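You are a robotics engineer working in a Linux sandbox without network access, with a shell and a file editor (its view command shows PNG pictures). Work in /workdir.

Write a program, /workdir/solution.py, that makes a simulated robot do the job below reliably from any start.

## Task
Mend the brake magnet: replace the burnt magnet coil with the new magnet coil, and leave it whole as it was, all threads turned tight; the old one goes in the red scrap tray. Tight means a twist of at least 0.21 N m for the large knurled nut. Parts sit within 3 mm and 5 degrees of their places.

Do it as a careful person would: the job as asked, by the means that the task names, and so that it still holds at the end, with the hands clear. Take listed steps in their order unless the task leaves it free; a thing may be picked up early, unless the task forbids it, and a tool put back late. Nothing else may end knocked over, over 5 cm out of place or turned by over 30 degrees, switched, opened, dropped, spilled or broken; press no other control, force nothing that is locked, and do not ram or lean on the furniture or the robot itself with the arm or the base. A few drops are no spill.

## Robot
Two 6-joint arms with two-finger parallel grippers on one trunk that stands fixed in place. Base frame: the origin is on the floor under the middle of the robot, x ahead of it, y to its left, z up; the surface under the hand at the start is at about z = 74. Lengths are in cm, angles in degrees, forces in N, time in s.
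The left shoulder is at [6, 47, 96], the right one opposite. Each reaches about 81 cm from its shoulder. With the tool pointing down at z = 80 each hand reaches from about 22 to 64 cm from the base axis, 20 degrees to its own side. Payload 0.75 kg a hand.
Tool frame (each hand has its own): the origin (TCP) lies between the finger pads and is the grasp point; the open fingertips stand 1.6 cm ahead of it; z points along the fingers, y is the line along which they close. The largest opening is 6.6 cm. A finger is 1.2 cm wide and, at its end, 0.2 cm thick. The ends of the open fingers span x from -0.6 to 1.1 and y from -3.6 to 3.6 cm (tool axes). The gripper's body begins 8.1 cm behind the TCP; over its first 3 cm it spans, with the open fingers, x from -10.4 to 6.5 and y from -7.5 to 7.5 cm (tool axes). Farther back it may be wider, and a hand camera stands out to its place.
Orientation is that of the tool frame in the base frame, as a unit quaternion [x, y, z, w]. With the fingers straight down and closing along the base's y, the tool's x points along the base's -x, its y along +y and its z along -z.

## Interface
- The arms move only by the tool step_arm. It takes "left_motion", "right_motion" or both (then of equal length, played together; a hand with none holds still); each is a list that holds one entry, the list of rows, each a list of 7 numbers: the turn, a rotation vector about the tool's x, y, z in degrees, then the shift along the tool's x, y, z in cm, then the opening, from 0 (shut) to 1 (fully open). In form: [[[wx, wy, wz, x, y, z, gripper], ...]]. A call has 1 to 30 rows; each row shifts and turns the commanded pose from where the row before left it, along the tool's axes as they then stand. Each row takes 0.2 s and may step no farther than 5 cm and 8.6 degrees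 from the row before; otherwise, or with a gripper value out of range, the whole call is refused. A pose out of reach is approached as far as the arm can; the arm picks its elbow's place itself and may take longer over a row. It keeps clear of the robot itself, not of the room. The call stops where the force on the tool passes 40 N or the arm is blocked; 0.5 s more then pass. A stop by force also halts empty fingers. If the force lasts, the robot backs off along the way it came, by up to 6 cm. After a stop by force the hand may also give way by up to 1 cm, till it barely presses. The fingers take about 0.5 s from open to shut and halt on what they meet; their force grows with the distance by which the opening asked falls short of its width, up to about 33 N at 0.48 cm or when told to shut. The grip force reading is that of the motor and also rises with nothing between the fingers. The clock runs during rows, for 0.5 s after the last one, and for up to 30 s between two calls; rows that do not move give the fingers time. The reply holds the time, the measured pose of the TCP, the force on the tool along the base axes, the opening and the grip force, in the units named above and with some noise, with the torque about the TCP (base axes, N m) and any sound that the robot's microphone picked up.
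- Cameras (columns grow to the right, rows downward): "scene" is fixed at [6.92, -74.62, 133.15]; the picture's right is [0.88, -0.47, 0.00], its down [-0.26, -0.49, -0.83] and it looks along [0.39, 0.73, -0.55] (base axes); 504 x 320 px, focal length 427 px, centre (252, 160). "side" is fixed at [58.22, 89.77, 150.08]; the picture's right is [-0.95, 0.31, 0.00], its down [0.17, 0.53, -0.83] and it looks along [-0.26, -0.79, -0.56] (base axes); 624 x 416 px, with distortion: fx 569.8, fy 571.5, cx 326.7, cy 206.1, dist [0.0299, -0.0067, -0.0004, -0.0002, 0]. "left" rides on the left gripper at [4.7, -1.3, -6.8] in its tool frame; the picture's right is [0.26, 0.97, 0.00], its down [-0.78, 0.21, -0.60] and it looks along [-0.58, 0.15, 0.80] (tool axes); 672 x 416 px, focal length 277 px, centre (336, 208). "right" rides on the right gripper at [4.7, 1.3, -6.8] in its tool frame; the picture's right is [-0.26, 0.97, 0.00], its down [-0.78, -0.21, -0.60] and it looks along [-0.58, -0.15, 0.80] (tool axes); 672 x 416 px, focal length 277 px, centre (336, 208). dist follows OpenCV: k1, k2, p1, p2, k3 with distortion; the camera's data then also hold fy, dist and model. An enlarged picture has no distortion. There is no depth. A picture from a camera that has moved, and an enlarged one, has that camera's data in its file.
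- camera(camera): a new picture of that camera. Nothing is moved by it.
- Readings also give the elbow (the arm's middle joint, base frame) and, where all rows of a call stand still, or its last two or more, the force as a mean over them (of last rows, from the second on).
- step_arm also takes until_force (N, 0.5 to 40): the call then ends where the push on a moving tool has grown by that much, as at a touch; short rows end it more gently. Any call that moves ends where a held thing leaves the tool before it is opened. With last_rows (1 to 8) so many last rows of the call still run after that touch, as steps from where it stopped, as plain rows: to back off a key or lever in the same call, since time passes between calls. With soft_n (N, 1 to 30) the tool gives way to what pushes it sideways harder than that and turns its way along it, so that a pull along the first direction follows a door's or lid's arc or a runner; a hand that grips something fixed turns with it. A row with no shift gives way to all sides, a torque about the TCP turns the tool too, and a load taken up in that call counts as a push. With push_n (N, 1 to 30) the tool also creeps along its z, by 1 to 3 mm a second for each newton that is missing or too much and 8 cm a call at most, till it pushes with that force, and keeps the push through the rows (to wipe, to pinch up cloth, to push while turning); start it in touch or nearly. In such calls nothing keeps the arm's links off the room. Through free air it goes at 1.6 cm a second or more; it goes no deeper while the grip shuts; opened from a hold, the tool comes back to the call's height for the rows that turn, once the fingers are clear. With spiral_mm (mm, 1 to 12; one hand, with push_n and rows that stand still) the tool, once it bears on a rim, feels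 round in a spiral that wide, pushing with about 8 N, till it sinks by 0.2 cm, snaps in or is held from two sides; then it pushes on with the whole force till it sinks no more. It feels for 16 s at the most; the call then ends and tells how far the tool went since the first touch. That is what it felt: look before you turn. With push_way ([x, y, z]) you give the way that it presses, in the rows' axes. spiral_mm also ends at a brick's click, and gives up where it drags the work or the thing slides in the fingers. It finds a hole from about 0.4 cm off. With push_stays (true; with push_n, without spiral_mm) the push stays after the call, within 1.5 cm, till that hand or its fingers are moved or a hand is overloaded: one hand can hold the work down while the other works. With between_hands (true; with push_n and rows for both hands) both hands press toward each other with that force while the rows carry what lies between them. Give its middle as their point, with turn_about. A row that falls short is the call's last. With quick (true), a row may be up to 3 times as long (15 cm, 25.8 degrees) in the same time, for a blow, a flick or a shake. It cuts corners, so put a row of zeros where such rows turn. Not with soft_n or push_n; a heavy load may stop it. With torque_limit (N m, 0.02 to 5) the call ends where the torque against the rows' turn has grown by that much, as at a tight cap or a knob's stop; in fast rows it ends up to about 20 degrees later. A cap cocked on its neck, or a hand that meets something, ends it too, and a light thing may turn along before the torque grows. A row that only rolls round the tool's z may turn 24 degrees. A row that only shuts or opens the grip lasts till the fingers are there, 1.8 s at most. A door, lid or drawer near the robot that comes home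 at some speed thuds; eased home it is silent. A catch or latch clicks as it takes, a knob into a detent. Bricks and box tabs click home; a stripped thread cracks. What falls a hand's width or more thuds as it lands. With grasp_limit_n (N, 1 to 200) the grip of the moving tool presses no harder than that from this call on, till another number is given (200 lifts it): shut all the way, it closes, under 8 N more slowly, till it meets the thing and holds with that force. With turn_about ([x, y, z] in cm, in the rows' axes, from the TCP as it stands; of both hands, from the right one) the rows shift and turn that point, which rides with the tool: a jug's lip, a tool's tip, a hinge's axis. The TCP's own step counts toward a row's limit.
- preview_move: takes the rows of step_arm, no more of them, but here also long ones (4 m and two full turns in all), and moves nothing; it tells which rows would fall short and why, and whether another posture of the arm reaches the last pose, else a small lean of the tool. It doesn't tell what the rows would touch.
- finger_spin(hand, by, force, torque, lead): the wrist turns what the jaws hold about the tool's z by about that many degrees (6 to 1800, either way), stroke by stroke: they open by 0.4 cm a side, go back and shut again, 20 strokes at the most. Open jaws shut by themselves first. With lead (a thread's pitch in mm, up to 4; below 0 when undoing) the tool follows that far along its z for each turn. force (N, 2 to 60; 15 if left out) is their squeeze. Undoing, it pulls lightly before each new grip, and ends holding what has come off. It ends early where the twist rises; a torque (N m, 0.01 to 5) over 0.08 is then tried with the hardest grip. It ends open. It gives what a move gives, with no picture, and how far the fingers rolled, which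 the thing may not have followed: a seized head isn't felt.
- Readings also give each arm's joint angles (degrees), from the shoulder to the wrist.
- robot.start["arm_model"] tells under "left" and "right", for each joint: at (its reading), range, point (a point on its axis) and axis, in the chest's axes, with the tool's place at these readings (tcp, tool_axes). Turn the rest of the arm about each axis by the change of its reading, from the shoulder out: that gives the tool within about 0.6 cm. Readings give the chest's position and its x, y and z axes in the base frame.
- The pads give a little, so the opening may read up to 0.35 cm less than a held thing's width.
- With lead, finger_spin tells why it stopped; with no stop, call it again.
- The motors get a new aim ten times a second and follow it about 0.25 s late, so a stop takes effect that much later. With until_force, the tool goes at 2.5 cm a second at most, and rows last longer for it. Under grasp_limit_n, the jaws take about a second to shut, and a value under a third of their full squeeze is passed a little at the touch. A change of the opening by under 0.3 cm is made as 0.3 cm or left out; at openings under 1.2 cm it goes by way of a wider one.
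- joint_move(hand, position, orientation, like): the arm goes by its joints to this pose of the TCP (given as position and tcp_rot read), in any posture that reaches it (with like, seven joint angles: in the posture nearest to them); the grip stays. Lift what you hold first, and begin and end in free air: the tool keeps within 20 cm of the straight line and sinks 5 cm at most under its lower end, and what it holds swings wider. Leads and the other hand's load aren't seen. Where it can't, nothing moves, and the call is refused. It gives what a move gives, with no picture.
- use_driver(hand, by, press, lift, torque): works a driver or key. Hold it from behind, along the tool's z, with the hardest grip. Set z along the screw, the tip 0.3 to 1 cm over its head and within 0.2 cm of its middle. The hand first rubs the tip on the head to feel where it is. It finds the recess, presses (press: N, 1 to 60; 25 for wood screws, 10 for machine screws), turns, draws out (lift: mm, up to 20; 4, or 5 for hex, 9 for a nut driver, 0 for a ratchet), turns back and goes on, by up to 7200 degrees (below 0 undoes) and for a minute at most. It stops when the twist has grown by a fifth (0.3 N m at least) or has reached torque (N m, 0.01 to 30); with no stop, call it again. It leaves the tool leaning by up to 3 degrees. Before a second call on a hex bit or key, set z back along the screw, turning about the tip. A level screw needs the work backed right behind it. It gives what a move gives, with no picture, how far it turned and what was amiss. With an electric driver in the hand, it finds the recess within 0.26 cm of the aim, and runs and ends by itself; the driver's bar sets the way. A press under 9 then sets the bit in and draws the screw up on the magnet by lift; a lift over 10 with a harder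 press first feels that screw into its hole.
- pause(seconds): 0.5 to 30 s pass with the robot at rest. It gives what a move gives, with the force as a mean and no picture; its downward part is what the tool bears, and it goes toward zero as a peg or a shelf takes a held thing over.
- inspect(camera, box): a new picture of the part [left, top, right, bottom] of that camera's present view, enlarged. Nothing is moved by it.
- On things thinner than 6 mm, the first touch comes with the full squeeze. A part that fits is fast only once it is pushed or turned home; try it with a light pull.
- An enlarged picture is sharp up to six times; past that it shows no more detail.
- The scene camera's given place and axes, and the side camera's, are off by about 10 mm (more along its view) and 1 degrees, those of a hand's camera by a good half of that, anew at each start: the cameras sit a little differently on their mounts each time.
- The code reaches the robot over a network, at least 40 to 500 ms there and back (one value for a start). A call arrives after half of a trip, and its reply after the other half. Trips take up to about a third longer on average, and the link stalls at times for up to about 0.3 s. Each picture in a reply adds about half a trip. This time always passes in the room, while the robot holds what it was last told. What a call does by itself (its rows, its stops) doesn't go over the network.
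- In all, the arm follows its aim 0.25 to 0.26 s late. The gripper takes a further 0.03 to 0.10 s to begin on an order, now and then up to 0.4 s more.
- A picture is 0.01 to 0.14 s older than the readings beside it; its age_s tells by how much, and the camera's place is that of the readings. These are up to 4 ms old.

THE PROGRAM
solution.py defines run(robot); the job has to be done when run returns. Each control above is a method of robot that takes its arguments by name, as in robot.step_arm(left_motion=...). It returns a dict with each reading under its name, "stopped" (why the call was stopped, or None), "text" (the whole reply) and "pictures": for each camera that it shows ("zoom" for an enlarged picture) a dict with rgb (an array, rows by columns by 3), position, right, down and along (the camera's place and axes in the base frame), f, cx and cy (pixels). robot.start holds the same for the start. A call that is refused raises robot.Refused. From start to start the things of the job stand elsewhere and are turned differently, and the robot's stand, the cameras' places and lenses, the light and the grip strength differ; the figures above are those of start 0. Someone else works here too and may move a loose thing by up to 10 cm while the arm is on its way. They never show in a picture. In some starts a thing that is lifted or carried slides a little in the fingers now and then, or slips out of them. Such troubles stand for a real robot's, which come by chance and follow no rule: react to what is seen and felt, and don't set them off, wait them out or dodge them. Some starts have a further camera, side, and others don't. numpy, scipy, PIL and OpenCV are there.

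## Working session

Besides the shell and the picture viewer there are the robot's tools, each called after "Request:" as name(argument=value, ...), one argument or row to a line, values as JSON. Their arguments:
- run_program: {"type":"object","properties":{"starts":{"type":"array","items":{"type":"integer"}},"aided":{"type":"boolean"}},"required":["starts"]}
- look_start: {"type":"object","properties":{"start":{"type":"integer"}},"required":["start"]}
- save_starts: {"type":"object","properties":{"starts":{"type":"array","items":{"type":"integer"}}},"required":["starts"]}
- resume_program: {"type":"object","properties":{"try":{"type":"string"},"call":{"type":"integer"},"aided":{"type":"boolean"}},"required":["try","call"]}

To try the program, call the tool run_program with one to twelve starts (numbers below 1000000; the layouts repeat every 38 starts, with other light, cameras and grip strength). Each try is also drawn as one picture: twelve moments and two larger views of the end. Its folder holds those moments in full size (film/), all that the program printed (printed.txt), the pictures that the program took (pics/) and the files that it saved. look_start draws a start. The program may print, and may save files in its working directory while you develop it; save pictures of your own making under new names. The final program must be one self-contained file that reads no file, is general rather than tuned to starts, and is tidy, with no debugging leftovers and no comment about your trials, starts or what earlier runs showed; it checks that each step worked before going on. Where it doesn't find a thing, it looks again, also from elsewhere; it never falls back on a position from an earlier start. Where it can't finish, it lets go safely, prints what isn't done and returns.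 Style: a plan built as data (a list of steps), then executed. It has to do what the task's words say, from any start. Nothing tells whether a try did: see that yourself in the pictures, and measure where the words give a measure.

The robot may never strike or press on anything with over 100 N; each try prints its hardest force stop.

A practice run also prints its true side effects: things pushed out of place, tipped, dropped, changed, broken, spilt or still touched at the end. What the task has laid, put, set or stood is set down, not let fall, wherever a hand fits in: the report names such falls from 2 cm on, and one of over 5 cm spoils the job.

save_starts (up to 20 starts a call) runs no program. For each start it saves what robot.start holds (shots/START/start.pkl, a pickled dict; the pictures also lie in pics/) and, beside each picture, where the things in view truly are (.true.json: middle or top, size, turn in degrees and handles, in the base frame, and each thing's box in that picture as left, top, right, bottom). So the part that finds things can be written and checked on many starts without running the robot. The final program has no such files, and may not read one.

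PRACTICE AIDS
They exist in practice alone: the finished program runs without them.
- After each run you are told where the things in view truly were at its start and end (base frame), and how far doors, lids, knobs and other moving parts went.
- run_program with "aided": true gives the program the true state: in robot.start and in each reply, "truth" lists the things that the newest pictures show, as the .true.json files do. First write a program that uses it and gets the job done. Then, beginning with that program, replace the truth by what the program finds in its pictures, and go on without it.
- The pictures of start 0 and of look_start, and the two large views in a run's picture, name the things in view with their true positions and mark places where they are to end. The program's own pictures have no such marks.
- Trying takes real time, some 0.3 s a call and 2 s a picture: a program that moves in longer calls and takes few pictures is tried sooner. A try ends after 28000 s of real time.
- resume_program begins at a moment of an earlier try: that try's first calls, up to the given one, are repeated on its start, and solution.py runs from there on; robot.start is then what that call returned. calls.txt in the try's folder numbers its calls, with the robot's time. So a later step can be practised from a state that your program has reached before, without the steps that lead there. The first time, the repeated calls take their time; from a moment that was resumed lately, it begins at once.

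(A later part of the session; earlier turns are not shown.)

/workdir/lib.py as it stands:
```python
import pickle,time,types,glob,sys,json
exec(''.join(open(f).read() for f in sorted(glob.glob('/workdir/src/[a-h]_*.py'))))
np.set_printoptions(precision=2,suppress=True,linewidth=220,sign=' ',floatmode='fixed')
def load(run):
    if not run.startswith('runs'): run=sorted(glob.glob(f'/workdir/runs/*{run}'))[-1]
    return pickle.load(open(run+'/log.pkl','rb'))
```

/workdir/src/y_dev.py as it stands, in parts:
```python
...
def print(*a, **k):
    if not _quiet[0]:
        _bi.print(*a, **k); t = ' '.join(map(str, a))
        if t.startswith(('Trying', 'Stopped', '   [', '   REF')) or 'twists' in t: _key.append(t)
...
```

Request:
run_program(
  starts=[6,17,25,18,34,11],
  aided=true,
)

```text
start 6: the program ran to its end; ended at 378 s after 200 calls; force stops 0; side effects: none; picture: runs/023_start6/film.png
truly, at the start (base frame, cm): brake magnet frame middle [38.0, -18.2, 78.7], turned -53.0 degrees; new magnet coil middle [52.9, -10.3, 76.5], turned 170.0 degrees; yoke plate middle [39.2, -17.3, 81.8], turned -53.0 degrees; large knurled nut middle [38.0, -18.2, 83.4], turned -53.0 degrees; burnt magnet coil middle [38.0, -18.2, 78.7], turned -53.0 degrees; scrap top [44.5, 22.0, 74.4], turned -90.0 degrees; red scrap tray middle [44.5, 22.0, 75.5], turned -90.0 degrees; leaflet middle [68.3, -5.0, 87.3], turned -90.0 degrees; magnet wire reel middle [68.5, -51.0, 79.8], turned 0.0 degrees
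truly, at the end (base frame, cm): brake magnet frame middle [38.0, -18.2, 78.7], turned -53.0 degrees; new magnet coil middle [38.0, -18.2, 78.7], turned -153.0 degrees; yoke plate middle [39.2, -17.2, 81.8], turned -53.0 degrees; large knurled nut middle [38.0, -18.2, 83.4], turned -113.0 degrees; burnt magnet coil middle [44.5, 21.9, 76.9], turned 91.0 degrees; scrap top [44.5, 22.0, 74.4], turned -90.0 degrees; red scrap tray middle [44.5, 22.0, 75.5], turned -90.0 degrees

160@282 confirm magnet frame r 1 m0.76/0.76/483 [ 38.07 -18.28] 36.9 T[38.0, -18.2, 78.7] -53.0 0
164@287 check_hold m0.68/0.68/74 [-0.02  0.    2.41] [-0.06 -0.   -0.16] [ 0.16  2.91 -0.  ] rel [  0.18   0.03  10.01] tilt 2.9 yaw 160.2 T[38.0, -18.1, 85.0] -91.0 4
164@287 confirm magnet frame r 1 m0.68/0.68/329 [ 38.1  -18.23] 37.1 T[38.0, -18.2, 78.7] -53.0 0
170@294 settle 0.05 miss [ 0.05 -0.05 -0.  ]
174@300 comes_off False z 85.66
186@344 settle 0.15 miss [-0.13 -0.06  0.23]
   [192 step_arm t=365.0] stopped in row 5 (right hand): the torque grew by the amount asked; the commanded pose is  []
196@369 screw_on True twists [ 0.02 -0.09  0.03 -0.17  0.4  -0.17 -0.37]
199@372 confirm magnet frame r 1 m0.57/0.57/553 [ 38.02 -18.3 ] 37.0 T[38.0, -18.2, 78.7] -53.0 0
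199@372 check_seat m0.70/0.70/106 [-0.03 -0.06  0.14] [ 0.54  0.19 -0.  ] T[38.0, -18.2, 83.4] -113.0 0
Done: screw the nut on tight
Done: take the hands clear
                                                                                                                                                                                                                                                                                                                                                                                                                                                                                                                                                                                                                                                                                                                                                                                                                                                                                                                                                                                                                                                                                                                                                                                                                                                
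   [147 step_arm t=265.1] stopped in row 6 (right hand): the held thing left the tool; the commanded pose is now the []
Trying again, because the right arm was stopped
   [192 step_arm t=365.0] stopped in row 5 (right hand): the torque grew by the amount asked; the commanded pose is  []
196@369 screw_on True twists [ 0.02 -0.09  0.03 -0.17  0.4  -0.17 -0.37]

start 17: the program ran to its end; ended at 1755 s after 394 calls; force stops 0; side effects: none; picture: runs/023_start17/film.png
truly, at the start (base frame, cm): brake magnet frame middle [45.1, -2.8, 78.7], turned -78.0 degrees; new magnet coil middle [41.3, -24.2, 76.5], turned 34.0 degrees; yoke plate middle [46.6, -2.5, 81.8], turned -78.0 degrees; large knurled nut middle [45.1, -2.8, 83.4], turned -78.0 degrees; burnt magnet coil middle [45.1, -2.8, 78.7], turned -78.0 degrees; scrap top [44.5, 32.0, 74.4], turned -90.0 degrees; red scrap tray middle [44.5, 32.0, 75.5], turned -90.0 degrees; leaflet middle [64.6, -6.5, 87.3], turned -94.0 degrees
truly, at the end (base frame, cm): brake magnet frame middle [44.7, -2.6, 78.7], turned -74.0 degrees; new magnet coil middle [41.3, -24.2, 76.5], turned 34.0 degrees; yoke plate middle [46.2, -2.2, 81.8], turned -74.0 degrees; large knurled nut middle [52.5, -3.3, 75.5], turned 168.0 degrees; burnt magnet coil middle [44.8, -2.6, 78.7], turned -74.0 degrees; scrap top [44.5, 32.0, 74.4], turned -90.0 degrees; red scrap tray middle [44.5, 32.0, 75.5], turned -90.0 degrees; magnet wire reel middle [68.5, -41.0, 79.8], turned 0.0 degrees
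 again, because the magnet frame is nowhere to be seen
365@1595 spot magnet frame False 
367@1613 spot magnet frame False 
369@1625 spot magnet frame False 
371@1628 spot magnet frame False 
374@1649 spot magnet frame False 
376@1657 spot magnet frame False 
379@1678 spot magnet frame False 
381@1686 spot magnet frame False 
384@1705 spot magnet frame False 
386@1708 spot magnet frame False 
389@1731 spot magnet frame False 
391@1752 spot magnet frame False 
394@1755 spot magnet frame False 
Trying again, because the magnet frame is nowhere to be seen
Stopped, because the knurled nut did not get to its place. Not done: take off the nut; take off the yoke plate; put the burnt coil in the scrap tray; fit the new coil; refit the yoke plate; screw the nut on tight; take the hands clear
                                                                                                                                                                                                                                                                                                                                                                                                                                                                                                                                                                                                                                                                                                                                                                                                                                                                                                                                                                                                                                                                                                                                                                                                                                                
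Trying again, because the magnet frame is nowhere to be seen
Trying again, because the magnet frame is nowhere to be seen
Trying again, because the magnet frame is nowhere to be seen
Trying again, because the magnet frame is nowhere to be seen
Trying again, because the magnet frame is nowhere to be seen
Stopped, because the knurled nut did not get to its place. Not done: take off the nut; take off the yoke plate; put the burnt coil in the scrap tray; fit the new coil; refit the yoke plate; screw the

start 25: the program ran to its end; ended at 676 s after 354 calls; force stops 0; side effects: none; picture: runs/023_start25/film.png
truly, at the start (base frame, cm): brake magnet frame middle [47.1, 9.4, 78.7], turned -69.0 degrees; new magnet coil middle [52.0, -7.2, 76.5], turned 126.0 degrees; yoke plate middle [48.5, 10.0, 81.8], turned -69.0 degrees; large knurled nut middle [47.1, 9.4, 83.4], turned -69.0 degrees; burnt magnet coil middle [47.1, 9.4, 78.7], turned -69.0 degrees; scrap top [44.5, 32.0, 74.4], turned -90.0 degrees; red scrap tray middle [44.5, 32.0, 75.5], turned -90.0 degrees; leaflet middle [67.9, 6.4, 87.3], turned -90.0 degrees
truly, at the end (base frame, cm): brake magnet frame middle [47.1, 9.4, 78.7], turned -69.0 degrees; new magnet coil middle [52.0, -7.2, 76.5], turned 126.0 degrees; yoke plate middle [35.7, 47.3, 74.5], turned -138.0 degrees; large knurled nut middle [33.1, 19.6, 75.0], turned 176.0 degrees; burnt magnet coil middle [47.0, 9.4, 78.7], turned -78.0 degrees; scrap top [44.5, 32.0, 74.4], turned -90.0 degrees; red scrap tray middle [44.5, 32.0, 75.5], turned -90.0 degrees; magnet wire reel middle [68.5, -41.0, 79.8], turned 0.0 degrees
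 coil False 
328@627 spot burnt coil False 
330@630 spot burnt coil False 
333@635 spot burnt coil False 
335@638 spot burnt coil False 
338@644 spot burnt coil False 
340@647 spot burnt coil True [ 72.73 -49.09] 0.0 T[47.0, 9.4, 78.7] -78.0 0
340@647 plan ===== burnt coil > bench right lean 30 turn 0 [38. -5.]
343@656 confirm burnt coil r 0 m0.08/0.00/161 [ 72.73 -49.09] 0.0 T[47.0, 9.4, 78.7] -78.0 0
343@656 spot burnt coil False 
345@661 spot burnt coil False 
347@663 spot burnt coil False 
349@667 spot burnt coil False 
352@672 spot burnt coil False 
354@675 spot burnt coil True [ 47.92  12.09] -0.0 T[47.0, 9.4, 78.7] -78.0 0
Stopped, because the burnt coil did not get to its place. Not done: put the burnt coil in the scrap tray; fit the new coil; refit the yoke plate; screw the nut on tight; take the hands clear
                                                                                                                                                                                                                                                                                                                                                                                                                                                                                                                                                                                                                                                                                                                                                                                                                                                                                                                                                                                                                                                                                                                                                                                                                                                
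Trying again, because the left arm was stopped
Trying again, because the burnt coil is not where it was
Trying again, because the burnt coil is nowhere to be seen
Trying again, because the burnt coil is nowhere to be seen
Trying again, because the burnt coil is not where it was
Stopped, because the burnt coil did not get to its place. Not done: put the burnt coil in the scrap tray; fit the new coil; refit the yoke plate; screw the nut on tight; take the hands clear

start 18: the program ran to its end; ended at 275 s after 131 calls; force stops 0; side effects: none; picture: runs/023_start18/film.png
truly, at the start (base frame, cm): brake magnet frame middle [42.3, -10.2, 78.7], turned -91.0 degrees; new magnet coil middle [39.8, 6.4, 76.5], turned 71.0 degrees; yoke plate middle [43.8, -10.2, 81.8], turned -91.0 degrees; large knurled nut middle [42.3, -10.2, 83.4], turned -91.0 degrees; burnt magnet coil middle [42.3, -10.2, 78.7], turned -91.0 degrees; scrap top [39.5, 22.0, 74.4], turned -90.0 degrees; red scrap tray middle [39.5, 22.0, 75.5], turned -90.0 degrees; leaflet middle [60.4, -6.1, 87.3], turned -91.0 degrees
truly, at the end (base frame, cm): brake magnet frame middle [42.3, -10.2, 78.7], turned -91.0 degrees; new magnet coil middle [39.8, 6.4, 76.5], turned 71.0 degrees; yoke plate middle [44.2, -33.7, 74.5], turned -135.0 degrees; large knurled nut middle [35.1, -25.8, 75.0], turned 51.0 degrees; burnt magnet coil middle [36.1, 0.2, 76.5], turned -40.0 degrees; scrap top [39.5, 22.0, 74.4], turned -90.0 degrees; red scrap tray middle [39.5, 22.0, 75.5], turned -90.0 degrees
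1] -0.0 T[36.1, 0.2, 76.5] -40.0 0
113@242 plan ===== burnt coil > scrap tray left lean 0 turn 345 
115@246 confirm burnt coil l 0 m0.27/0.27/228 [35.54 -0.31] -0.0 T[36.1, 0.2, 76.5] -40.0 0
115@246 spot burnt coil False 
117@251 spot burnt coil False 
119@253 spot burnt coil True [35.47 -0.34] -0.0 T[36.1, 0.2, 76.5] -40.0 0
119@253 plan ===== burnt coil > scrap tray left lean 0 turn 345 
121@257 confirm burnt coil l 0 m0.25/0.25/230 [35.47 -0.34] -0.0 T[36.1, 0.2, 76.5] -40.0 0
121@257 spot burnt coil False 
123@261 spot burnt coil False 
125@263 spot burnt coil True [35.5  -0.41] -0.0 T[36.1, 0.2, 76.5] -40.0 0
125@263 plan ===== burnt coil > scrap tray left lean 0 turn 345 
127@268 confirm burnt coil l 0 m0.25/0.25/228 [35.5  -0.41] -0.0 T[36.1, 0.2, 76.5] -40.0 0
127@268 spot burnt coil False 
129@272 spot burnt coil False 
131@274 spot burnt coil True [35.44 -0.42] -0.0 T[36.1, 0.2, 76.5] -40.0 0
Stopped, because the burnt coil did not get to its place. Not done: put the burnt coil in the scrap tray; fit the new coil; refit the yoke plate; screw the nut on tight; take the hands clear
                                                                                                                                                                                                                                                                                                                                                                                                                                                                                                                                                                                                                                                                                                                                                                                                                                                                                                                                                                                                                                                                                                                                                                                                                                                
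Stopped, because the burnt coil did not get to its place. Not done: put the burnt coil in the scrap tray; fit the new coil; refit the yoke plate; screw the nut on tight; take the hands clear

start 34: the program ran to its end; ended at 426 s after 233 calls; force stops 0; side effects: none; picture: runs/023_start34/film.png
truly, at the start (base frame, cm): brake magnet frame middle [39.2, -13.5, 78.7], turned -89.0 degrees; new magnet coil middle [50.5, -12.4, 76.5], turned -146.0 degrees; yoke plate middle [40.8, -13.5, 81.8], turned -89.0 degrees; large knurled nut middle [39.2, -13.5, 83.4], turned -89.0 degrees; burnt magnet coil middle [39.2, -13.5, 78.7], turned -89.0 degrees; scrap top [44.5, 12.0, 74.4], turned -90.0 degrees; red scrap tray middle [44.5, 12.0, 75.5], turned -90.0 degrees; leaflet middle [68.1, -9.6, 87.3], turned -90.0 degrees
truly, at the end (base frame, cm): brake magnet frame middle [39.2, -13.5, 78.7], turned -89.0 degrees; new magnet coil middle [39.3, -13.5, 78.7], turned -117.0 degrees; yoke plate middle [40.8, -13.4, 81.8], turned -89.0 degrees; large knurled nut middle [39.2, -13.5, 83.4], turned -179.0 degrees; burnt magnet coil middle [44.7, 11.8, 76.9], turned -98.0 degrees; scrap top [44.5, 12.0, 74.4], turned -90.0 degrees; red scrap tray middle [44.5, 12.0, 75.5], turned -90.0 degrees
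m0.77/0.77/73 [ 0.03  0.    2.08] [-0.    0.01 -0.  ] [ 0.16  0.16 -0.  ] rel [-0.06 -0.04 10.3 ] tilt 0.2 yaw -161.6 T[39.0, -13.5, 85.3] -159.0 1
191@330 confirm magnet frame r 1 m0.69/0.69/230 [ 39.3  -12.63] 2.6 T[39.2, -13.5, 78.7] -89.0 0
195@334 settle 0.05 miss [-0.   -0.03 -0.05]
199@341 comes_off False z 85.44
   [217 step_arm t=404.1] stopped in row 5 (right hand): the torque grew by the amount asked; the commanded pose is  []
229@417 screw_on True twists [ 0.12 -0.13  0.06 -0.15 -0.31 -0.33 -0.4 ]
232@420 confirm magnet frame r 1 m0.60/0.60/525 [ 39.34 -12.49] 2.6 T[39.2, -13.5, 78.7] -89.0 0
232@420 check_seat m0.68/0.68/105 [ 0.01 -0.08  0.22] [ 1.16 -0.27 -0.  ] T[39.2, -13.5, 83.4] -179.0 0
Done: screw the nut on tight
Done: take the hands clear
                                                                                                                                                                                                                                                                                                                                                                                                                                                                                                                                                                                                                                                                                                                                                                                                                                                                                                                                                                                                                                                                                                                                                                                                                                                
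   [60 step_arm t=141.4] stopped in row 3 (right hand): the held thing left the tool; the commanded pose is now the []
Trying again, because the right arm was stopped
   [72 step_arm t=164.1] stopped in row 4 (right hand): the held thing left the tool; the commanded pose is now the []
Trying again, because the right arm was stopped
   [217 step_arm t=404.1] stopped in row 5 (right hand): the torque grew by the amount asked; the commanded pose is  []
229@417 screw_on True twists [ 0.12 -0.13  0.06 -0.15 -0.31 -0.33 -0.4 ]

start 11: the program ran to its end; ended at 898 s after 258 calls; force stops 0; side effects: none; picture: runs/023_start11/film.png
truly, at the start (base frame, cm): brake magnet frame middle [46.3, 4.2, 78.7], turned -39.0 degrees; new magnet coil middle [52.3, -13.1, 76.5], turned -135.0 degrees; yoke plate middle [47.3, 5.4, 81.8], turned -39.0 degrees; large knurled nut middle [46.3, 4.2, 83.4], turned -39.0 degrees; burnt magnet coil middle [46.3, 4.2, 78.7], turned -39.0 degrees; scrap top [49.5, 27.0, 74.4], turned -90.0 degrees; red scrap tray middle [49.5, 27.0, 75.5], turned -90.0 degrees
truly, at the end (base frame, cm): brake magnet frame middle [47.6, 4.3, 78.7], turned -49.0 degrees; new magnet coil middle [52.3, -13.1, 76.5], turned -135.0 degrees; yoke plate middle [48.8, 5.3, 81.8], turned -49.0 degrees; large knurled nut middle [60.3, 4.3, 75.0], turned 11.0 degrees; burnt magnet coil middle [47.5, 4.3, 78.7], turned -49.0 degrees; scrap top [49.5, 27.0, 74.4], turned -90.0 degrees; red scrap tray middle [49.5, 27.0, 75.5], turned -90.0 degrees
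 frame False 
239@793 spot magnet frame True [ 46.68   1.74] 39.0 T[47.6, 4.3, 78.7] -49.0 0
239@793 plan ===== knurled nut > bench left lean 0 turn 270 [ 35.  15.]
242@813 confirm magnet frame l 0 m0.61/0.00/589 [ 46.68   1.74] 39.0 T[47.6, 4.3, 78.7] -49.0 0
242@813 spot magnet frame False 
244@832 spot magnet frame False 
246@833 spot magnet frame False 
248@844 spot magnet frame False 
251@865 spot magnet frame False 
253@878 spot magnet frame False 
256@885 spot magnet frame False 
258@898 spot magnet frame True [ 46.67   1.5 ] 38.7 T[47.6, 4.3, 78.7] -49.0 0
Stopped, because the knurled nut did not get to its place. Not done: take off the nut; take off the yoke plate; put the burnt coil in the scrap tray; fit the new coil; refit the yoke plate; screw the nut on tight; take the hands clear
                                                                                                                                                                                                                                                                                                                                                                                                                                                                                                                                                                                                                                                                                                                                                                                                                                                                                                                                                                                                                                                                                                                                                                                                                                                
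Trying again, because the fingers do not get round the nut
Trying again, because the nut is not in the fingers
Trying again, because the magnet frame is not where it was
Trying again, because the magnet frame is nowhere to be seen
Trying again, because the magnet frame is nowhere to be seen
Stopped, because the knurled nut did not get to its place. Not done: take off the nut; take off the yoke plate; put the burnt coil in the scrap tray; fit the new coil; refit the yoke plate; screw the
```

```bash
cd /workdir; cat pr.sh; echo; echo 17; ./pr.sh 023_start17 0 110 170
```

```text
#!/bin/bash
# pr.sh run_start from to : printed lines whose call number is in range
awk -v lo=${2:-0} -v hi=${3:-99999} '{ if (match($0,/^[0-9]+@/)) n=substr($0,1,RLENGTH-1)+0; else if (match($0,/^   \[[0-9]+/)) n=substr($0,5,RLENGTH-4)+0; if ($0 ~ /^ *$/) exit; if (n>=lo && n<=hi) print }' /workdir/runs/$1/printed.txt | grep -v "\]  \['stops so far" | cut -c1-${4:-190}

17
9@14 spot magnet frame True [45.01 -2.77] 11.1 T[45.1, -2.8, 78.7] -78.0 0
12@24 spot magnet frame True [45.31 -2.61] 11.8 T[45.1, -2.8, 78.7] -78.0 0
12@24 spot scrap tray True [ 44.07  33.19] 0.3 T[44.5, 32.0, 75.5] -90.0 0
12@24 confirm scrap tray r 0 m0.00/0.00/0 [ 44.66  32.45] 0.9 T[44.5, 32.0, 75.5] -90.0 0
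12@24 spot new coil True [ 42.03 -23.81] -0.0 T[41.3, -24.2, 76.5] 34.0 0
12@24 confirm new coil l 0 m0.00/0.00/0 [ 41.63 -23.76] -0.0 T[41.3, -24.2, 76.5] 34.0 0
Done: look over the bench
12@24 plan ===== knurled nut > bench right lean 0 turn 30 [ 49. -34.]
14@34 confirm magnet frame r 1 m0.77/0.77/765 [45.43 -2.63] 12.9 T[45.1, -2.8, 78.7] -78.0 0
16@36 confirm magnet frame r 1 m0.74/0.74/641 [45.44 -2.63] 13.0 T[45.1, -2.8, 78.7] -78.0 0
26@56 settle 0.15 miss [-0.15 -0.11 -0.52]
52@125 comes_off False z 85.53
57@136 comes_off False z 85.51
64@150 comes_off False z 85.83
69@162 comes_off False z 86.01
Trying again, because the nut is not in the fingers
78@178 spot magnet frame False 
80@188 spot magnet frame False 
82@196 spot magnet frame False 
84@199 spot magnet frame False 
87@214 spot magnet frame False 
89@220 spot magnet frame False 
92@235 spot magnet frame False 
94@241 spot magnet frame False 
97@257 spot magnet frame False 
99@260 spot magnet frame False 
102@278 spot magnet frame False 
104@295 spot magnet frame False 
107@298 spot magnet frame True [ 59.86 -18.48] -3.5 T[44.7, -2.6, 78.7] -74.0 0
107@298 plan ===== knurled nut > bench right lean 0 turn 30 [ 44. -11.]
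109@312 confirm magnet frame r 0 m0.28/0.00/521 [ 59.86 -18.48] -3.5 T[44.7, -2.6, 78.7] -74.0 0
109@312 spot magnet frame False 
```

```bash
cd /workdir && echo 11; ./pr.sh 023_start11 0 130 170
```

```text
11
9@14 spot magnet frame True [ 45.62   3.37] 51.4 T[46.3, 4.2, 78.7] -39.0 0
11@20 spot magnet frame True [ 45.47   3.4 ] 51.3 T[46.3, 4.2, 78.7] -39.0 0
11@20 spot scrap tray True [ 48.79  26.67] 179.7 T[49.5, 27.0, 75.5] -90.0 0
11@20 confirm scrap tray r 0 m1.00/0.00/36 [ 49.2   26.45] 179.7 T[49.5, 27.0, 75.5] -90.0 0
11@20 spot new coil True [ 51.08 -13.01] -0.0 T[52.3, -13.1, 76.5] -135.0 0
11@20 confirm new coil l 0 m0.00/0.00/0 [ 51.08 -13.01] -0.0 T[52.3, -13.1, 76.5] -135.0 0
11@20 confirm new coil l 0 m0.00/0.00/0 [ 50.98 -12.96] -0.0 T[52.3, -13.1, 76.5] -135.0 0
11@20 confirm new coil r 0 m0.00/0.00/0 [ 50.98 -12.96] -0.0 T[52.3, -13.1, 76.5] -135.0 0
Done: look over the bench
11@20 plan ===== knurled nut > bench left lean 0 turn 270 [ 54.  44.]
13@30 confirm magnet frame l 1 m0.79/0.79/580 [ 45.77   3.52] 51.0 T[46.3, 4.2, 78.7] -39.0 0
15@32 confirm magnet frame l 1 m0.62/0.62/515 [ 45.83   3.49] 50.9 T[46.3, 4.2, 78.7] -39.0 0
26@52 settle 0.15 miss [ 0.08  0.59 -0.46]
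Trying again, because the fingers do not get round the nut
29@55 spot magnet frame True [ 47.02   3.44] 40.7 T[47.6, 4.3, 78.7] -49.0 0
29@55 plan ===== knurled nut > bench left lean 0 turn 270 [ 54.  44.]
31@64 confirm magnet frame l 1 m0.62/0.62/551 [ 47.14   3.31] 41.4 T[47.6, 4.3, 78.7] -49.0 0
33@66 confirm magnet frame l 1 m0.47/0.47/524 [ 47.15   3.35] 40.8 T[47.6, 4.3, 78.7] -49.0 0
59@125 settle 0.15 miss [ 0.36  0.14  0.54]
67@139 settle 0.15 miss [ 0.03  0.26 -0.27]
75@153 settle 0.15 miss [ 0.18  0.21 -0.08]
78@159 comes_off False z 86.20
Trying again, because the nut is not in the fingers
89@177 spot magnet frame False 
91@184 spot magnet frame False 
93@185 spot magnet frame False 
95@188 spot magnet frame True [ 67.79   8.28] 98.6 T[47.6, 4.3, 78.7] -49.0 0
95@188 plan ===== knurled nut > bench left lean 0 turn 225 [ 46.   8.]
98@201 confirm magnet frame l 0 m0.14/0.00/179 [ 67.79   8.28] 98.6 T[47.6, 4.3, 78.7] -49.0 0
98@201 spot magnet frame False 
100@208 spot magnet frame False 
102@209 spot magnet frame False 
104@212 spot magnet frame False 
107@227 spot magnet frame False 
109@229 spot magnet frame False 
112@237 spot magnet frame False 
114@251 spot magnet frame True [ 48.12   3.2 ] 128.7 T[47.6, 4.3, 78.7] -49.0 0
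114@251 plan ===== knurled nut > bench left lean 0 turn 180 [ 54.  44.]
117@268 confirm magnet frame l 0 m0.22/0.22/338 [ 48.12   3.2 ] 128.7 T[47.6, 4.3, 78.7] -49.0 0
117@268 spot magnet frame False 
119@272 spot magnet frame False 
121@274 spot magnet frame False 
123@276 spot magnet frame True [ 70.69   7.53] 96.6 T[47.6, 4.3, 78.7] -49.0 0
123@276 plan ===== knurled nut > bench left lean 0 turn 225 [ 46.   8.]
126@292 confirm magnet frame l 0 m0.07/0.00/446 [ 70.69   7.53] 96.6 T[47.6, 4.3, 78.7] -49.0 0
126@292 spot magnet frame False 
128@306 spot magnet frame False 
130@307 spot magnet frame False 
```

```bash
cd /workdir && cat jl.py; python3 jl.py 023_start17 right 16 78
```

```text
# jl.py run hand lo hi : joints/commands per call
from rp import *
run,h,lo,hi=sys.argv[1],sys.argv[2],int(sys.argv[3]),int(sys.argv[4])
np.set_printoptions(precision=2,suppress=True,linewidth=220,sign=' ',floatmode='fixed')
src=open(folder(run)+'/solution.py').read().split('# ---------------------------------------------------------------- dev wrapper')[0]
src+=f'''
_play=Arm.play
def _ik(a,c):
    q=a.joints
    for _ in range(30):
        e,J=a.shortfall(c,q,10); q=q+np.linalg.solve(J.T@J+.05*np.eye(6),J.T@e)
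    return q
def _p(a,rows,**k):
    c=a.command;r=_play(a,rows,**k);i=a.robot.i
    if a.name=='{h}' and {lo}<=i<={hi}:
        rep=LOG[i][2];_P(i,len(rows),'q',a.joints/DEG,'c-q',(_ik(a,c)-a.joints)/DEG,'tool',a.tool[:3,3],'F',np.round(rep[a.name+'_force']).astype(int),a.opening,round(a.torque,2))
        if i=={lo}:_P('offsets',a.offsets/DEG,'lead',a.lead.state/DEG)
    return r
Arm.play=_p
import builtins;_P=builtins.print
'''
replay(run,src,upto=hi+1)
17 9 q [ 48.81  56.33  35.44  -1.05  86.53 156.95] c-q [-0.08 -0.86  1.32  0.07 -0.54  0.34] tool [45.35 -2.78 86.90] F [ 6  7  2] 4.29 -0.03
18 3 q [ 48.78  58.61  35.33  -0.99  85.17 156.95] c-q [-0.05 -0.00  0.31  0.11 -0.61 -0.28] tool [45.42 -2.71 84.62] F [-11 -13   1] 4.29 -0.01
19 16 q [  48.79   59.43   33.67   -0.86   86.33 -152.76] c-q [-0.05 -0.82  1.98 -0.06 -1.77 -0.56] tool [45.42 -2.62 84.65] F [-3 -3  5] 3.0 -0.02
20 16 q [ 48.78  59.42  34.62  -1.00  85.09 156.48] c-q [-0.05 -0.81  1.03  0.12 -0.53  0.26] tool [45.51 -2.60 84.16] F [ 8  8  0] 4.37 -0.02
21 2 q [ 48.80  59.42  34.77  -1.01  85.40 156.75] c-q [-0.07 -1.45  1.51  0.15 -0.39 -0.39] tool [45.39 -2.71 84.07] F [ 8 10 -1] 4.37 -0.01
22 2 q [ 48.77  59.36  35.00  -0.71  85.59 156.28] c-q [-0.03 -1.67  1.28 -0.12 -0.70 -0.04] tool [45.24 -2.78 84.02] F [ 4  4 -2] 4.37 -0.02
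23 2 q [ 48.79  59.42  34.70  -1.09  85.57 156.65] c-q [-0.04 -1.94  1.17  0.03 -0.82 -0.10] tool [45.40 -2.77 84.11] F [ 7  8 -2] 4.37 0.02
24 2 q [ 48.76  59.05  35.65  -1.02  84.94 156.63] c-q [-0.02 -1.77  0.83  0.15 -0.21 -0.36] tool [45.35 -2.82 84.00] F [15 18 -1] 4.37 -0.01
25 2 q [ 48.79  59.06  33.79  -1.12  86.20 156.31] c-q [-0.06 -1.86  1.70  0.28 -1.02 -0.08] tool [45.54 -2.63 84.97] F [ 9 10 -1] 4.37 -0.03
26 2 q [ 48.78  58.96  35.61  -0.79  85.04 156.37] c-q [-0.04 -1.84  0.98  0.00 -0.40  0.11] tool [45.28 -2.76 84.12] F [ 4  4 -3] 4.37 0.04
27 16 q [  49.14   59.07   35.04   -0.59   85.83 -152.88] c-q [-0.39 -1.95  1.55 -0.23 -1.18 -0.63] tool [44.90 -2.52 84.30] F [-11 -14  -5] 3.08 0.03
28 16 q [ 48.82  58.88  35.32  -0.78  85.42 156.49] c-q [-0.08 -1.76  1.26 -0.01 -0.77  0.17] tool [45.24 -2.73 84.35] F [-1 -1 -3] 4.29 -0.0
29 2 q [ 48.84  58.93  33.98  -1.04  85.97 156.67] c-q [-0.09 -1.99  1.74  0.07 -0.85 -0.28] tool [45.50 -2.55 85.00] F [14 15 -1] 4.29 0.01
30 2 q [ 48.74  58.79  35.29  -0.83  85.29 156.57] c-q [-0.10 -1.93  1.37  0.02 -0.60 -0.28] tool [45.37 -2.74 84.46] F [10 11 -2] 4.29 -0.03
31 2 q [ 48.75  58.82  34.49  -0.83  86.01 156.57] c-q [ 0.13 -2.00  1.47 -0.13 -0.99 -0.32] tool [45.39 -2.70 84.84] F [-4 -4 -4] 4.29 -0.0
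32 16 q [  49.15   58.76   34.33   -0.85   86.39 -153.00] c-q [-0.26 -1.94  1.64 -0.14 -1.36 -0.73] tool [45.05 -2.47 84.99] F [ 11  14   3] 2.96 -0.05
33 16 q [ 48.93  58.69  33.68  -1.05  86.53 156.66] c-q [-0.05 -1.86  2.29  0.10 -1.51 -0.08] tool [45.41 -2.52 85.41] F [-8 -8 -2] 4.37 -0.03
34 2 q [ 48.94  58.69  34.51  -1.13  85.83 156.78] c-q [-0.27 -2.05  2.21  0.27 -1.15 -0.53] tool [45.38 -2.58 84.97] F [ 10  13   0] 4.37 -0.01
35 16 q [  49.04   58.06   35.65   -0.62   85.05 -152.96] c-q [-0.36 -1.42  1.07 -0.27 -0.37 -0.77] tool [45.14 -2.42 85.02] F [ 12  16   2] 3.12 -0.09
36 16 q [ 48.82  57.89  34.44  -0.96  85.83 156.33] c-q [-0.15 -1.25  2.27  0.11 -1.15  0.20] tool [45.54 -2.49 85.83] F [ 0  0  1] 4.33 0.01
37 2 q [ 48.78  57.99  35.02  -0.87  85.62 156.61] c-q [-0.16 -0.48  1.84  0.00 -0.95 -0.67] tool [45.44 -2.62 85.42] F [ 2  3  3] 4.33 -0.02
38 2 q [ 48.80  58.40  34.97  -0.96  85.84 156.23] c-q [-0.06 -0.71  1.56  0.03 -1.04 -0.39] tool [45.36 -2.73 85.02] F [-10 -11   0] 4.33 -0.03
39 16 q [  49.15   58.58   34.59   -0.77   86.17 -153.34] c-q [-0.39 -0.89  1.95 -0.20 -1.37 -0.80] tool [45.04 -2.45 85.04] F [  7   9  10] 2.96 -0.06
40 16 q [ 48.85  58.72  34.86  -0.97  85.70 156.28] c-q [-0.11 -1.03  1.67  0.04 -0.90  0.22] tool [45.34 -2.67 84.75] F [-2 -2  0] 4.37 -0.03
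41 2 q [ 48.85  58.75  34.79  -1.00  86.04 156.51] c-q [-0.22 -2.34  2.08  0.23 -1.17 -0.72] tool [45.29 -2.75 84.76] F [ 4  5 -3] 4.37 -0.02
42 2 q [ 48.83  58.58  35.28  -1.00  85.70 156.51] c-q [-0.23 -2.31  1.63  0.25 -0.98 -0.80] tool [45.28 -2.79 84.68] F [ 8  9 -2] 4.37 -0.0
43 2 q [ 48.85  58.09  35.40  -0.94  85.40 156.37] c-q [-0.26 -1.91  0.79  0.21 -0.54 -0.74] tool [45.35 -2.64 85.12] F [11 15 -2] 4.37 -0.03
44 16 q [  49.03   58.16   34.93   -0.49   86.04 -153.46] c-q [-0.42 -1.98  1.26 -0.27 -1.19 -0.89] tool [45.06 -2.46 85.29] F [-8 -7  0] 3.12 -0.08
45 16 q [ 48.71  57.97  35.26  -0.73  85.52 156.13] c-q [-0.12 -1.79  0.92  0.01 -0.67  0.27] tool [45.42 -2.67 85.31] F [ 0  0 -4] 4.33 0.01
46 16 q [  48.99   57.92   35.11   -0.47   85.79 -152.58] c-q [-0.39 -1.74  1.08 -0.30 -0.94 -1.01] tool [45.12 -2.43 85.44] F [ 2  4 -1] 2.96 -0.03
47 16 q [ 48.76  57.86  34.31  -0.85  85.99 156.17] c-q [-0.16 -1.68  1.88  0.12 -1.13  0.11] tool [45.56 -2.51 85.93] F [-8 -8 -3] 4.37 0.04
48 2 q [ 48.77  57.85  35.04  -1.00  85.66 156.28] c-q [ 0.05 -0.67  1.67  0.13 -0.74 -0.59] tool [45.49 -2.66 85.55] F [-1 -2  2] 4.37 -0.03
49 16 q [  49.10   58.02   34.69   -0.86   86.17 -153.49] c-q [-0.28 -0.84  2.03 -0.06 -1.25 -0.81] tool [45.14 -2.44 85.56] F [-2 -2  5] 3.12 -0.01
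50 2 q [  49.07   58.01   33.78   -0.82   87.34 -153.67] c-q [-0.05 -2.84  2.94  0.12 -1.64 -0.32] tool [45.11 -2.51 86.04] F [12 13 -1] 3.12 -0.02
51 2 q [  49.09   57.85   34.17   -0.86   87.45 -153.64] c-q [ 0.04 -3.46  2.56  0.09 -1.62 -0.21] tool [45.00 -2.62 86.00] F [ 1  2 -6] 3.12 0.02
52 2 q [  49.10   57.82   35.15   -0.85   85.74 -153.62] c-q [-0.08 -1.35  1.58  0.14 -0.69 -0.23] tool [45.15 -2.43 85.53] F [ -9 -10  -5] 3.12 0.04
53 16 q [ 49.10  57.82  34.67  -0.63  86.20 157.01] c-q [-0.09 -1.35  2.05 -0.04 -1.14  0.08] tool [45.11 -2.37 85.78] F [ 4  6  2] 4.33 -0.01
54 2 q [ 48.79  57.79  35.40  -0.87  85.45 156.80] c-q [-0.21 -0.68  1.31  0.02 -0.40 -0.71] tool [45.40 -2.64 85.42] F [ 5  6  2] 4.33 -0.03
55 16 q [  49.03   57.79   35.29   -0.71   85.81 -153.22] c-q [-0.44 -0.68  1.42 -0.18 -0.76 -0.69] tool [45.12 -2.50 85.48] F [-11 -11   0] 2.96 -0.02
56 2 q [  49.05   57.90   34.69   -0.70   86.93 -153.22] c-q [-0.10 -2.61  1.26  0.13 -0.98 -0.52] tool [44.98 -2.63 85.68] F [ 0  0 -7] 2.96 -0.01
57 2 q [  49.13   57.51   35.78   -0.69   85.65 -153.14] c-q [-0.18 -1.69  1.10  0.12 -0.55 -0.60] tool [44.99 -2.49 85.51] F [ 9 10 -3] 2.96 -0.01
58 16 q [ 49.11  57.48  35.24  -0.57  86.23 157.07] c-q [-0.18 -1.66  1.63  0.03 -1.14 -0.38] tool [44.97 -2.47 85.82] F [-2 -3 -2] 4.37 -0.02
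59 2 q [ 48.71  57.96  34.08  -0.64  86.53 156.83] c-q [-0.13 -0.88  1.85 -0.23 -1.31 -0.72] tool [45.46 -2.59 85.94] F [ -8 -10   0] 4.37 0.01
60 2 q [ 48.77  57.69  35.90  -1.05  85.36 156.78] c-q [ 0.08 -1.89  0.93  0.10 -0.30 -0.70] tool [45.37 -2.80 85.26] F [14 18 -1] 4.37 -0.03
61 2 q [ 48.78  57.73  34.93  -0.93  86.24 156.77] c-q [-0.05 -0.62  1.04  0.17 -0.77 -0.55] tool [45.37 -2.73 85.73] F [ -9 -10  -1] 4.37 0.02
62 16 q [  49.14   57.73   34.89   -0.79   86.33 -152.54] c-q [-0.40 -0.62  1.08 -0.01 -0.86 -1.23] tool [45.04 -2.46 85.75] F [-2 -2  5] 3.12 -0.02
63 2 q [  49.15   57.42   34.97   -0.82   86.77 -152.54] c-q [-0.07 -2.42  1.66  0.12 -0.73 -0.55] tool [44.96 -2.56 86.02] F [15 18 -2] 3.12 -0.01
64 2 q [  49.17   57.88   34.45   -0.83   86.82 -152.62] c-q [-0.08 -0.91  1.87  0.13 -1.37 -0.47] tool [45.01 -2.48 85.83] F [-7 -7  0] 3.12 0.01
65 16 q [ 49.14  58.11  34.84  -0.59  86.42 157.10] c-q [-0.07 -1.13  1.48 -0.07 -0.98 -0.26] tool [44.94 -2.48 85.39] F [-10 -11  -2] 4.33 -0.03
66 2 q [ 48.79  58.04  34.57  -1.02  86.39 156.71] c-q [-0.19 -2.19  2.03  0.10 -1.25 -0.62] tool [45.40 -2.73 85.60] F [10 11 -1] 4.33 -0.03
67 16 q [  48.62   57.75   34.73   -1.09   86.31 -152.93] c-q [-0.01 -1.90  1.88  0.13 -1.16 -0.96] tool [45.56 -2.84 85.82] F [-4 -4 -3] 2.96 -0.02
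68 2 q [  48.65   57.71   34.74   -1.08   86.95 -152.79] c-q [-0.09 -2.82  1.98  0.11 -1.18 -0.67] tool [45.39 -2.98 85.85] F [ 0  1 -4] 2.96 0.08
69 2 q [  48.62   57.71   34.45   -1.09   86.64 -152.82] c-q [-0.06 -2.13  2.26  0.12 -1.47 -0.77] tool [45.56 -2.85 86.01] F [-6 -7 -3] 2.96 -0.02
70 16 q [ 48.60  57.63  34.91  -0.99  86.12 156.85] c-q [-0.05 -2.05  1.80  0.05 -0.94 -0.30] tool [45.57 -2.82 85.85] F [ 4  5 -2] 4.37 0.02
71 2 q [ 48.61  57.82  35.13  -0.93  85.96 157.02] c-q [ 0.25 -0.74  1.60  0.19 -0.94 -0.40] tool [45.51 -2.84 85.54] F [-8 -8  0] 4.37 0.06
72 2 q [ 48.75  57.86  33.65  -0.85  86.74 156.98] c-q [ 0.17 -1.43  2.44  0.03 -1.61 -0.49] tool [45.55 -2.53 86.27] F [-12 -13  -2] 4.37 -0.02
73 2 q [ 48.80  57.91  33.75  -1.06  86.66 157.18] c-q [ 0.14 -2.30  3.32  0.16 -1.85 -0.55] tool [45.56 -2.56 86.17] F [ 3  4  0] 4.37 -0.01
74 2 q [ 48.81  57.81  34.82  -0.79  85.88 157.11] c-q [-0.02 -2.19  2.60  0.09 -1.28 -0.78] tool [45.41 -2.57 85.71] F [ 12  13   1] 4.37 -0.03
75 16 q [  48.76   57.71   35.80   -0.72   85.38 -152.66] c-q [ 0.04 -2.10  1.61 -0.02 -0.78 -1.00] tool [45.31 -2.71 85.29] F [ 8 10 -2] 0.0 0.02
76 5 q [  48.76   53.00   35.73   -0.70   88.13 -152.73] c-q [-0.02 -2.50  1.52  0.12 -0.84 -0.51] tool [45.14 -2.90 90.14] F [ 2  3 -4] 0.0 -0.03
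77 4 q [  48.81   45.25   35.92   -0.78   89.62 -152.80] c-q [-0.12 -1.91  1.40  0.25 -0.63 -0.51] tool [44.92 -3.11 97.94] F [ 13  16   4] 0.0 -0.02
```

```bash
cd /workdir && grep -l finger_spin runs/*/calls.txt; grep -h finger_spin runs/*/calls.txt | cut -c1-250 | head -20; python3 jl.py 023_start11 left 15 30
```

```text
runs/007_start3/calls.txt
62 139.8 s finger_spin
16 10 q [  48.98   56.80   34.68   -5.99   86.66 -156.65] c-q [ 0.17 -0.64  0.82 -0.08 -0.61 -0.09] tool [ 45.76   3.50  87.03] F [-6  7 -1] 4.29 0.04
17 3 q [  48.84   59.52   34.77   -5.70   85.62 -156.93] c-q [-0.10 -0.42  1.45  0.20 -1.20  0.16] tool [ 45.68   3.65  84.19] F [-8 10  0] 4.29 0.06
18 2 q [  48.82   59.68   34.10   -5.72   85.72 -156.86] c-q [-0.09 -0.93  2.13  0.28 -1.46  0.28] tool [ 45.83   3.53  84.38] F [-10  11  -1] 4.29 -0.0
19 16 q [ 48.80  59.59  34.08  -5.57  85.76 152.63] c-q [-0.08 -0.85  2.18  0.17 -1.52  0.78] tool [ 45.82   3.51  84.49] F [-12  13   1] 3.11 -0.06
20 16 q [  48.03   59.30   35.48   -5.52   86.74 -151.58] c-q [ 0.70 -0.54  0.74  0.08 -2.49 -4.56] tool [ 45.81   4.63  84.06] F [-7  7  8] 4.59 0.74
21 2 q [  48.13   59.33   35.41   -5.61   86.58 -148.68] c-q [ 0.87 -0.90  0.41 -0.10 -2.45 -1.86] tool [ 45.81   4.52  84.06] F [-12  14   4] 4.48 0.37
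22 2 q [  48.18   59.38   35.32   -5.76   86.59 -148.51] c-q [ 1.11 -1.11  0.26  0.23 -2.86 -2.62] tool [ 45.83   4.51  84.06] F [-17  20   2] 4.48 0.5
23 2 q [  48.09   59.43   35.06   -5.80   86.01 -149.15] c-q [ 1.43 -1.30  0.37  0.52 -2.68 -2.83] tool [ 46.11   4.36  84.14] F [-21  26   1] 4.51 0.44
24 2 q [  48.34   59.38   35.06   -5.44   86.06 -149.06] c-q [ 1.41 -1.38  0.34  0.24 -2.97 -3.45] tool [ 45.83   4.11  84.19] F [-22  25   1] 4.51 0.54
25 2 q [  48.41   59.39   35.02   -5.77   85.85 -149.20] c-q [ 1.47 -1.50  0.36  0.11 -3.01 -3.83] tool [ 45.92   4.08  84.20] F [-13  17   1] 4.51 0.61
26 2 q [  48.42   59.35   35.14   -5.77   85.75 -149.63] c-q [ 1.55 -1.57  0.89  0.56 -3.11 -3.85] tool [ 45.91   4.07  84.18] F [-4  6  6] 4.55 0.64
27 5 q [  49.18   54.45   35.53   -5.61   86.79 -152.20] c-q [-0.05 -1.99  1.24  0.13 -0.62  0.02] tool [ 45.49   3.29  88.99] F [ 14 -15   1] 4.29 -0.01
28 4 q [  49.85   46.10   35.36   -5.25   88.02 -155.11] c-q [-0.06 -2.26  1.98  0.12 -1.06  0.36] tool [ 44.90   2.73  97.63] F [  8 -10   1] 4.29 0.01
30 21 q [48.44 54.10 35.01 -5.74 87.74 -7.69] c-q [ 0.17 -0.18  1.37  0.16 -0.73  0.07] tool [ 46.01   3.73  89.77] F [ 1  0  3] 4.29 -0.01
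```

```bash
cd /workdir && tail -5 runs/007_start3/calls.txt | cut -c1-200; python3 - <<'E'
from lib import *
log=load('007_start3')
for i,(n,k,r) in enumerate(log):
    if n=='finger_spin': print(i,k,log[i-1][2].get('time'));print(r['text'])
E
grep -n -i -B3 -A10 spin runs/007_start3/printed.txt | cut -c1-220 | head -60
```

```text
60 65.1 s step_arm
61 66.1 s step_arm
62 139.8 s finger_spin
63 139.8 s camera
64 140.0 s inspect
62 {'hand': 'right', 'by': -720, 'force': 30, 'lead': -1.5} 66.1
time: 139.8
left_position: [27.72, 32.33, 104.43]
left_tcp_rot: [-0.002, 1.0, -0.007, 0.005]
left_force: [0.1, 0.0, 0.3]
left_mean force: [0.21, -0.06, 0.08]
left_ft_torque: [0.01, -0.03, 0.02]
left_gripper_width: 6.61
left_gripper_force: 0.0
left_joint angles: [33.8, -18.9, 0.0, 112.6, 0.3, 85.3, 33.9]
left_elbow: [2.6, 49.3, 126.29]
right_position: [36.97, -9.56, 86.2]
right_tcp_rot: [-0.152, 0.988, 0.002, -0.007]
right_force: [-2.7, -1.6, 0.0]
right_mean force: [-1.73, -1.81, 1.73]
right_ft_torque: [-0.22, 0.07, 0.02]
right_gripper_width: 0.0
right_gripper_force: 25.9
right_joint angles: [50.1, 32.7, 0.0, 80.6, 0.7, 67.3, 32.3]
right_elbow: [19.59, -30.71, 117.98]
chest position: [-0.01, -0.01, 96.0]
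chest axes: [[1.0, 0.0, 0.0], [0.0, 1.0, 0.0], [0.0, 0.0, 1.0]]
fingers rolled: -530.0
strokes: 4
stopped: the grip shut on nothing
33-right joints allow a turn about the tool's z of: [150.0, -190.0]
34-chest position: [-0.01, -0.01, 96.0]
35-chest axes: [[1.0, 0.0, 0.0], [0.0, 1.0, 0.0], [0.0, 0.0, 1.0]]
36:   [62 finger_spin t=139.8] the grip shut on nothing ['fingers rolled: -530.0', 'strokes: 4', 'stopped: the grip shut on nothing']
37-opening 0.0 [-2.7 -1.6  0. ] [ 49.81  33.42  79.33   1.54  68.87  31.69] [  0.14   0.17  12.29]
38-     TRUE large knurled nut [37.0, -9.5, 83.6] 91.0 0
39-     TRUE brake magnet frame [37.0, -9.5, 78.7] -83.0 0
40-see 0.79 388 [37.03 -9.46 73.99] 5.17 [ 0.13 -0.06 -0.1  -0.28 -0.75 -0.59] tool [  0.04   0.12  12.33] [ -0.59  -0.07 -18.34]
```

```bash
cd /workdir && cat > t24.py <<'E'
from lib import *
import collections
S=collections.defaultdict(list)
for run in sorted(glob.glob('runs/0[12]*_start*')):
    try: log=load(run)
    except Exception: continue
    prev=log[0][2]
    for n,k,r in log[1:]:
        if 'left_position' not in r: continue
        for h in ('left','right'):
            m=k.get(h+'_motion') if n=='step_arm' else None
            kind=None
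            if m is None: kind='idle-'+n
            else:
                a=np.array(m[0])
                if abs(a[:,:6]).max()==0: kind='still'+('-open' if a[0,6]>0 else '-shut')
                elif abs(a[:,[0,1,3,4,5]]).max()==0: kind='roll'+('-open' if a[0,6]>0 else '-shut')
            if kind and not r.get('stopped'):
                q=np.array(r[h+'_joint angles'])-prev[h+'_joint angles']
                e=r[h+'_joint angles'][3]
                S[kind,'<40' if e<40 else '<55' if e<55 else '<75' if e<75 else '>75'].append(np.r_[np.array(r[h+'_position'])-prev[h+'_position'],q[[0,1,3,4,5]]])
        prev=r
for k in sorted(S):
    a=np.array(S[k]);print(k,len(a),np.sqrt((a**2).mean(0)))
E
python3 t24.py
```

```text
('idle-joint_move', '<55') 1 [ 0.02  0.02  0.08  0.00  0.10  0.10  0.00  0.00]
('idle-joint_move', '>75') 7 [ 0.18  0.11  0.40  0.00  0.14  0.78  0.04  0.80]
('idle-pause', '<40') 3 [ 0.01  0.01  0.02  0.00  0.06  0.06  0.00  0.00]
('idle-pause', '<75') 3 [ 0.01  0.01  0.03  0.00  0.08  0.00  0.00  0.06]
('idle-pause', '>75') 8 [ 0.02  0.01  0.08  0.04  0.00  0.14  0.00  0.21]
('idle-step_arm', '<75') 65 [ 0.00  0.00  0.00  0.00  0.02  0.02  0.02  0.02]
('idle-step_arm', '>75') 2819 [ 0.02  0.02  0.01  0.03  0.04  0.05  0.02  0.03]
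('roll-open', '<40') 84 [ 0.14  0.17  0.32  0.14  0.44  0.85  0.13  0.57]
('roll-open', '<55') 36 [ 0.14  0.14  0.26  0.12  0.17  0.37  0.14  0.31]
('roll-open', '<75') 27 [ 0.14  0.10  0.12  0.12  0.18  0.28  0.16  0.27]
('roll-open', '>75') 95 [ 0.21  0.34  0.39  0.43  0.33  0.30  0.21  0.49]
('roll-shut', '<40') 59 [ 0.15  0.15  0.18  0.16  0.33  0.73  0.15  0.59]
('roll-shut', '<55') 42 [ 0.10  0.08  0.19  0.10  0.23  0.37  0.12  0.34]
('roll-shut', '<75') 30 [ 0.10  0.07  0.10  0.15  0.23  0.35  0.12  0.38]
('roll-shut', '>75') 119 [ 0.07  0.08  0.09  0.11  0.16  0.24  0.15  0.29]
('still-open', '<40') 13 [ 0.04  0.23  0.15  0.17  0.05  0.40  0.03  0.69]
('still-open', '<55') 8 [ 0.07  0.12  0.20  0.06  0.08  0.34  0.11  0.38]
('still-open', '<75') 14 [ 0.10  0.07  0.07  0.08  0.06  0.22  0.07  0.22]
('still-open', '>75') 60 [ 0.08  0.08  0.11  0.07  0.19  0.12  0.16  0.29]
('still-shut', '<40') 11 [ 0.02  0.04  0.01  0.04  0.09  0.20  0.04  0.12]
('still-shut', '<55') 13 [ 0.04  0.04  0.02  0.09  0.06  0.12  0.10  0.10]
('still-shut', '<75') 14 [ 0.03  0.04  0.03  0.04  0.10  0.22  0.10  0.15]
('still-shut', '>75') 97 [ 0.04  0.03  0.03  0.07  0.05  0.07  0.15  0.10]
```

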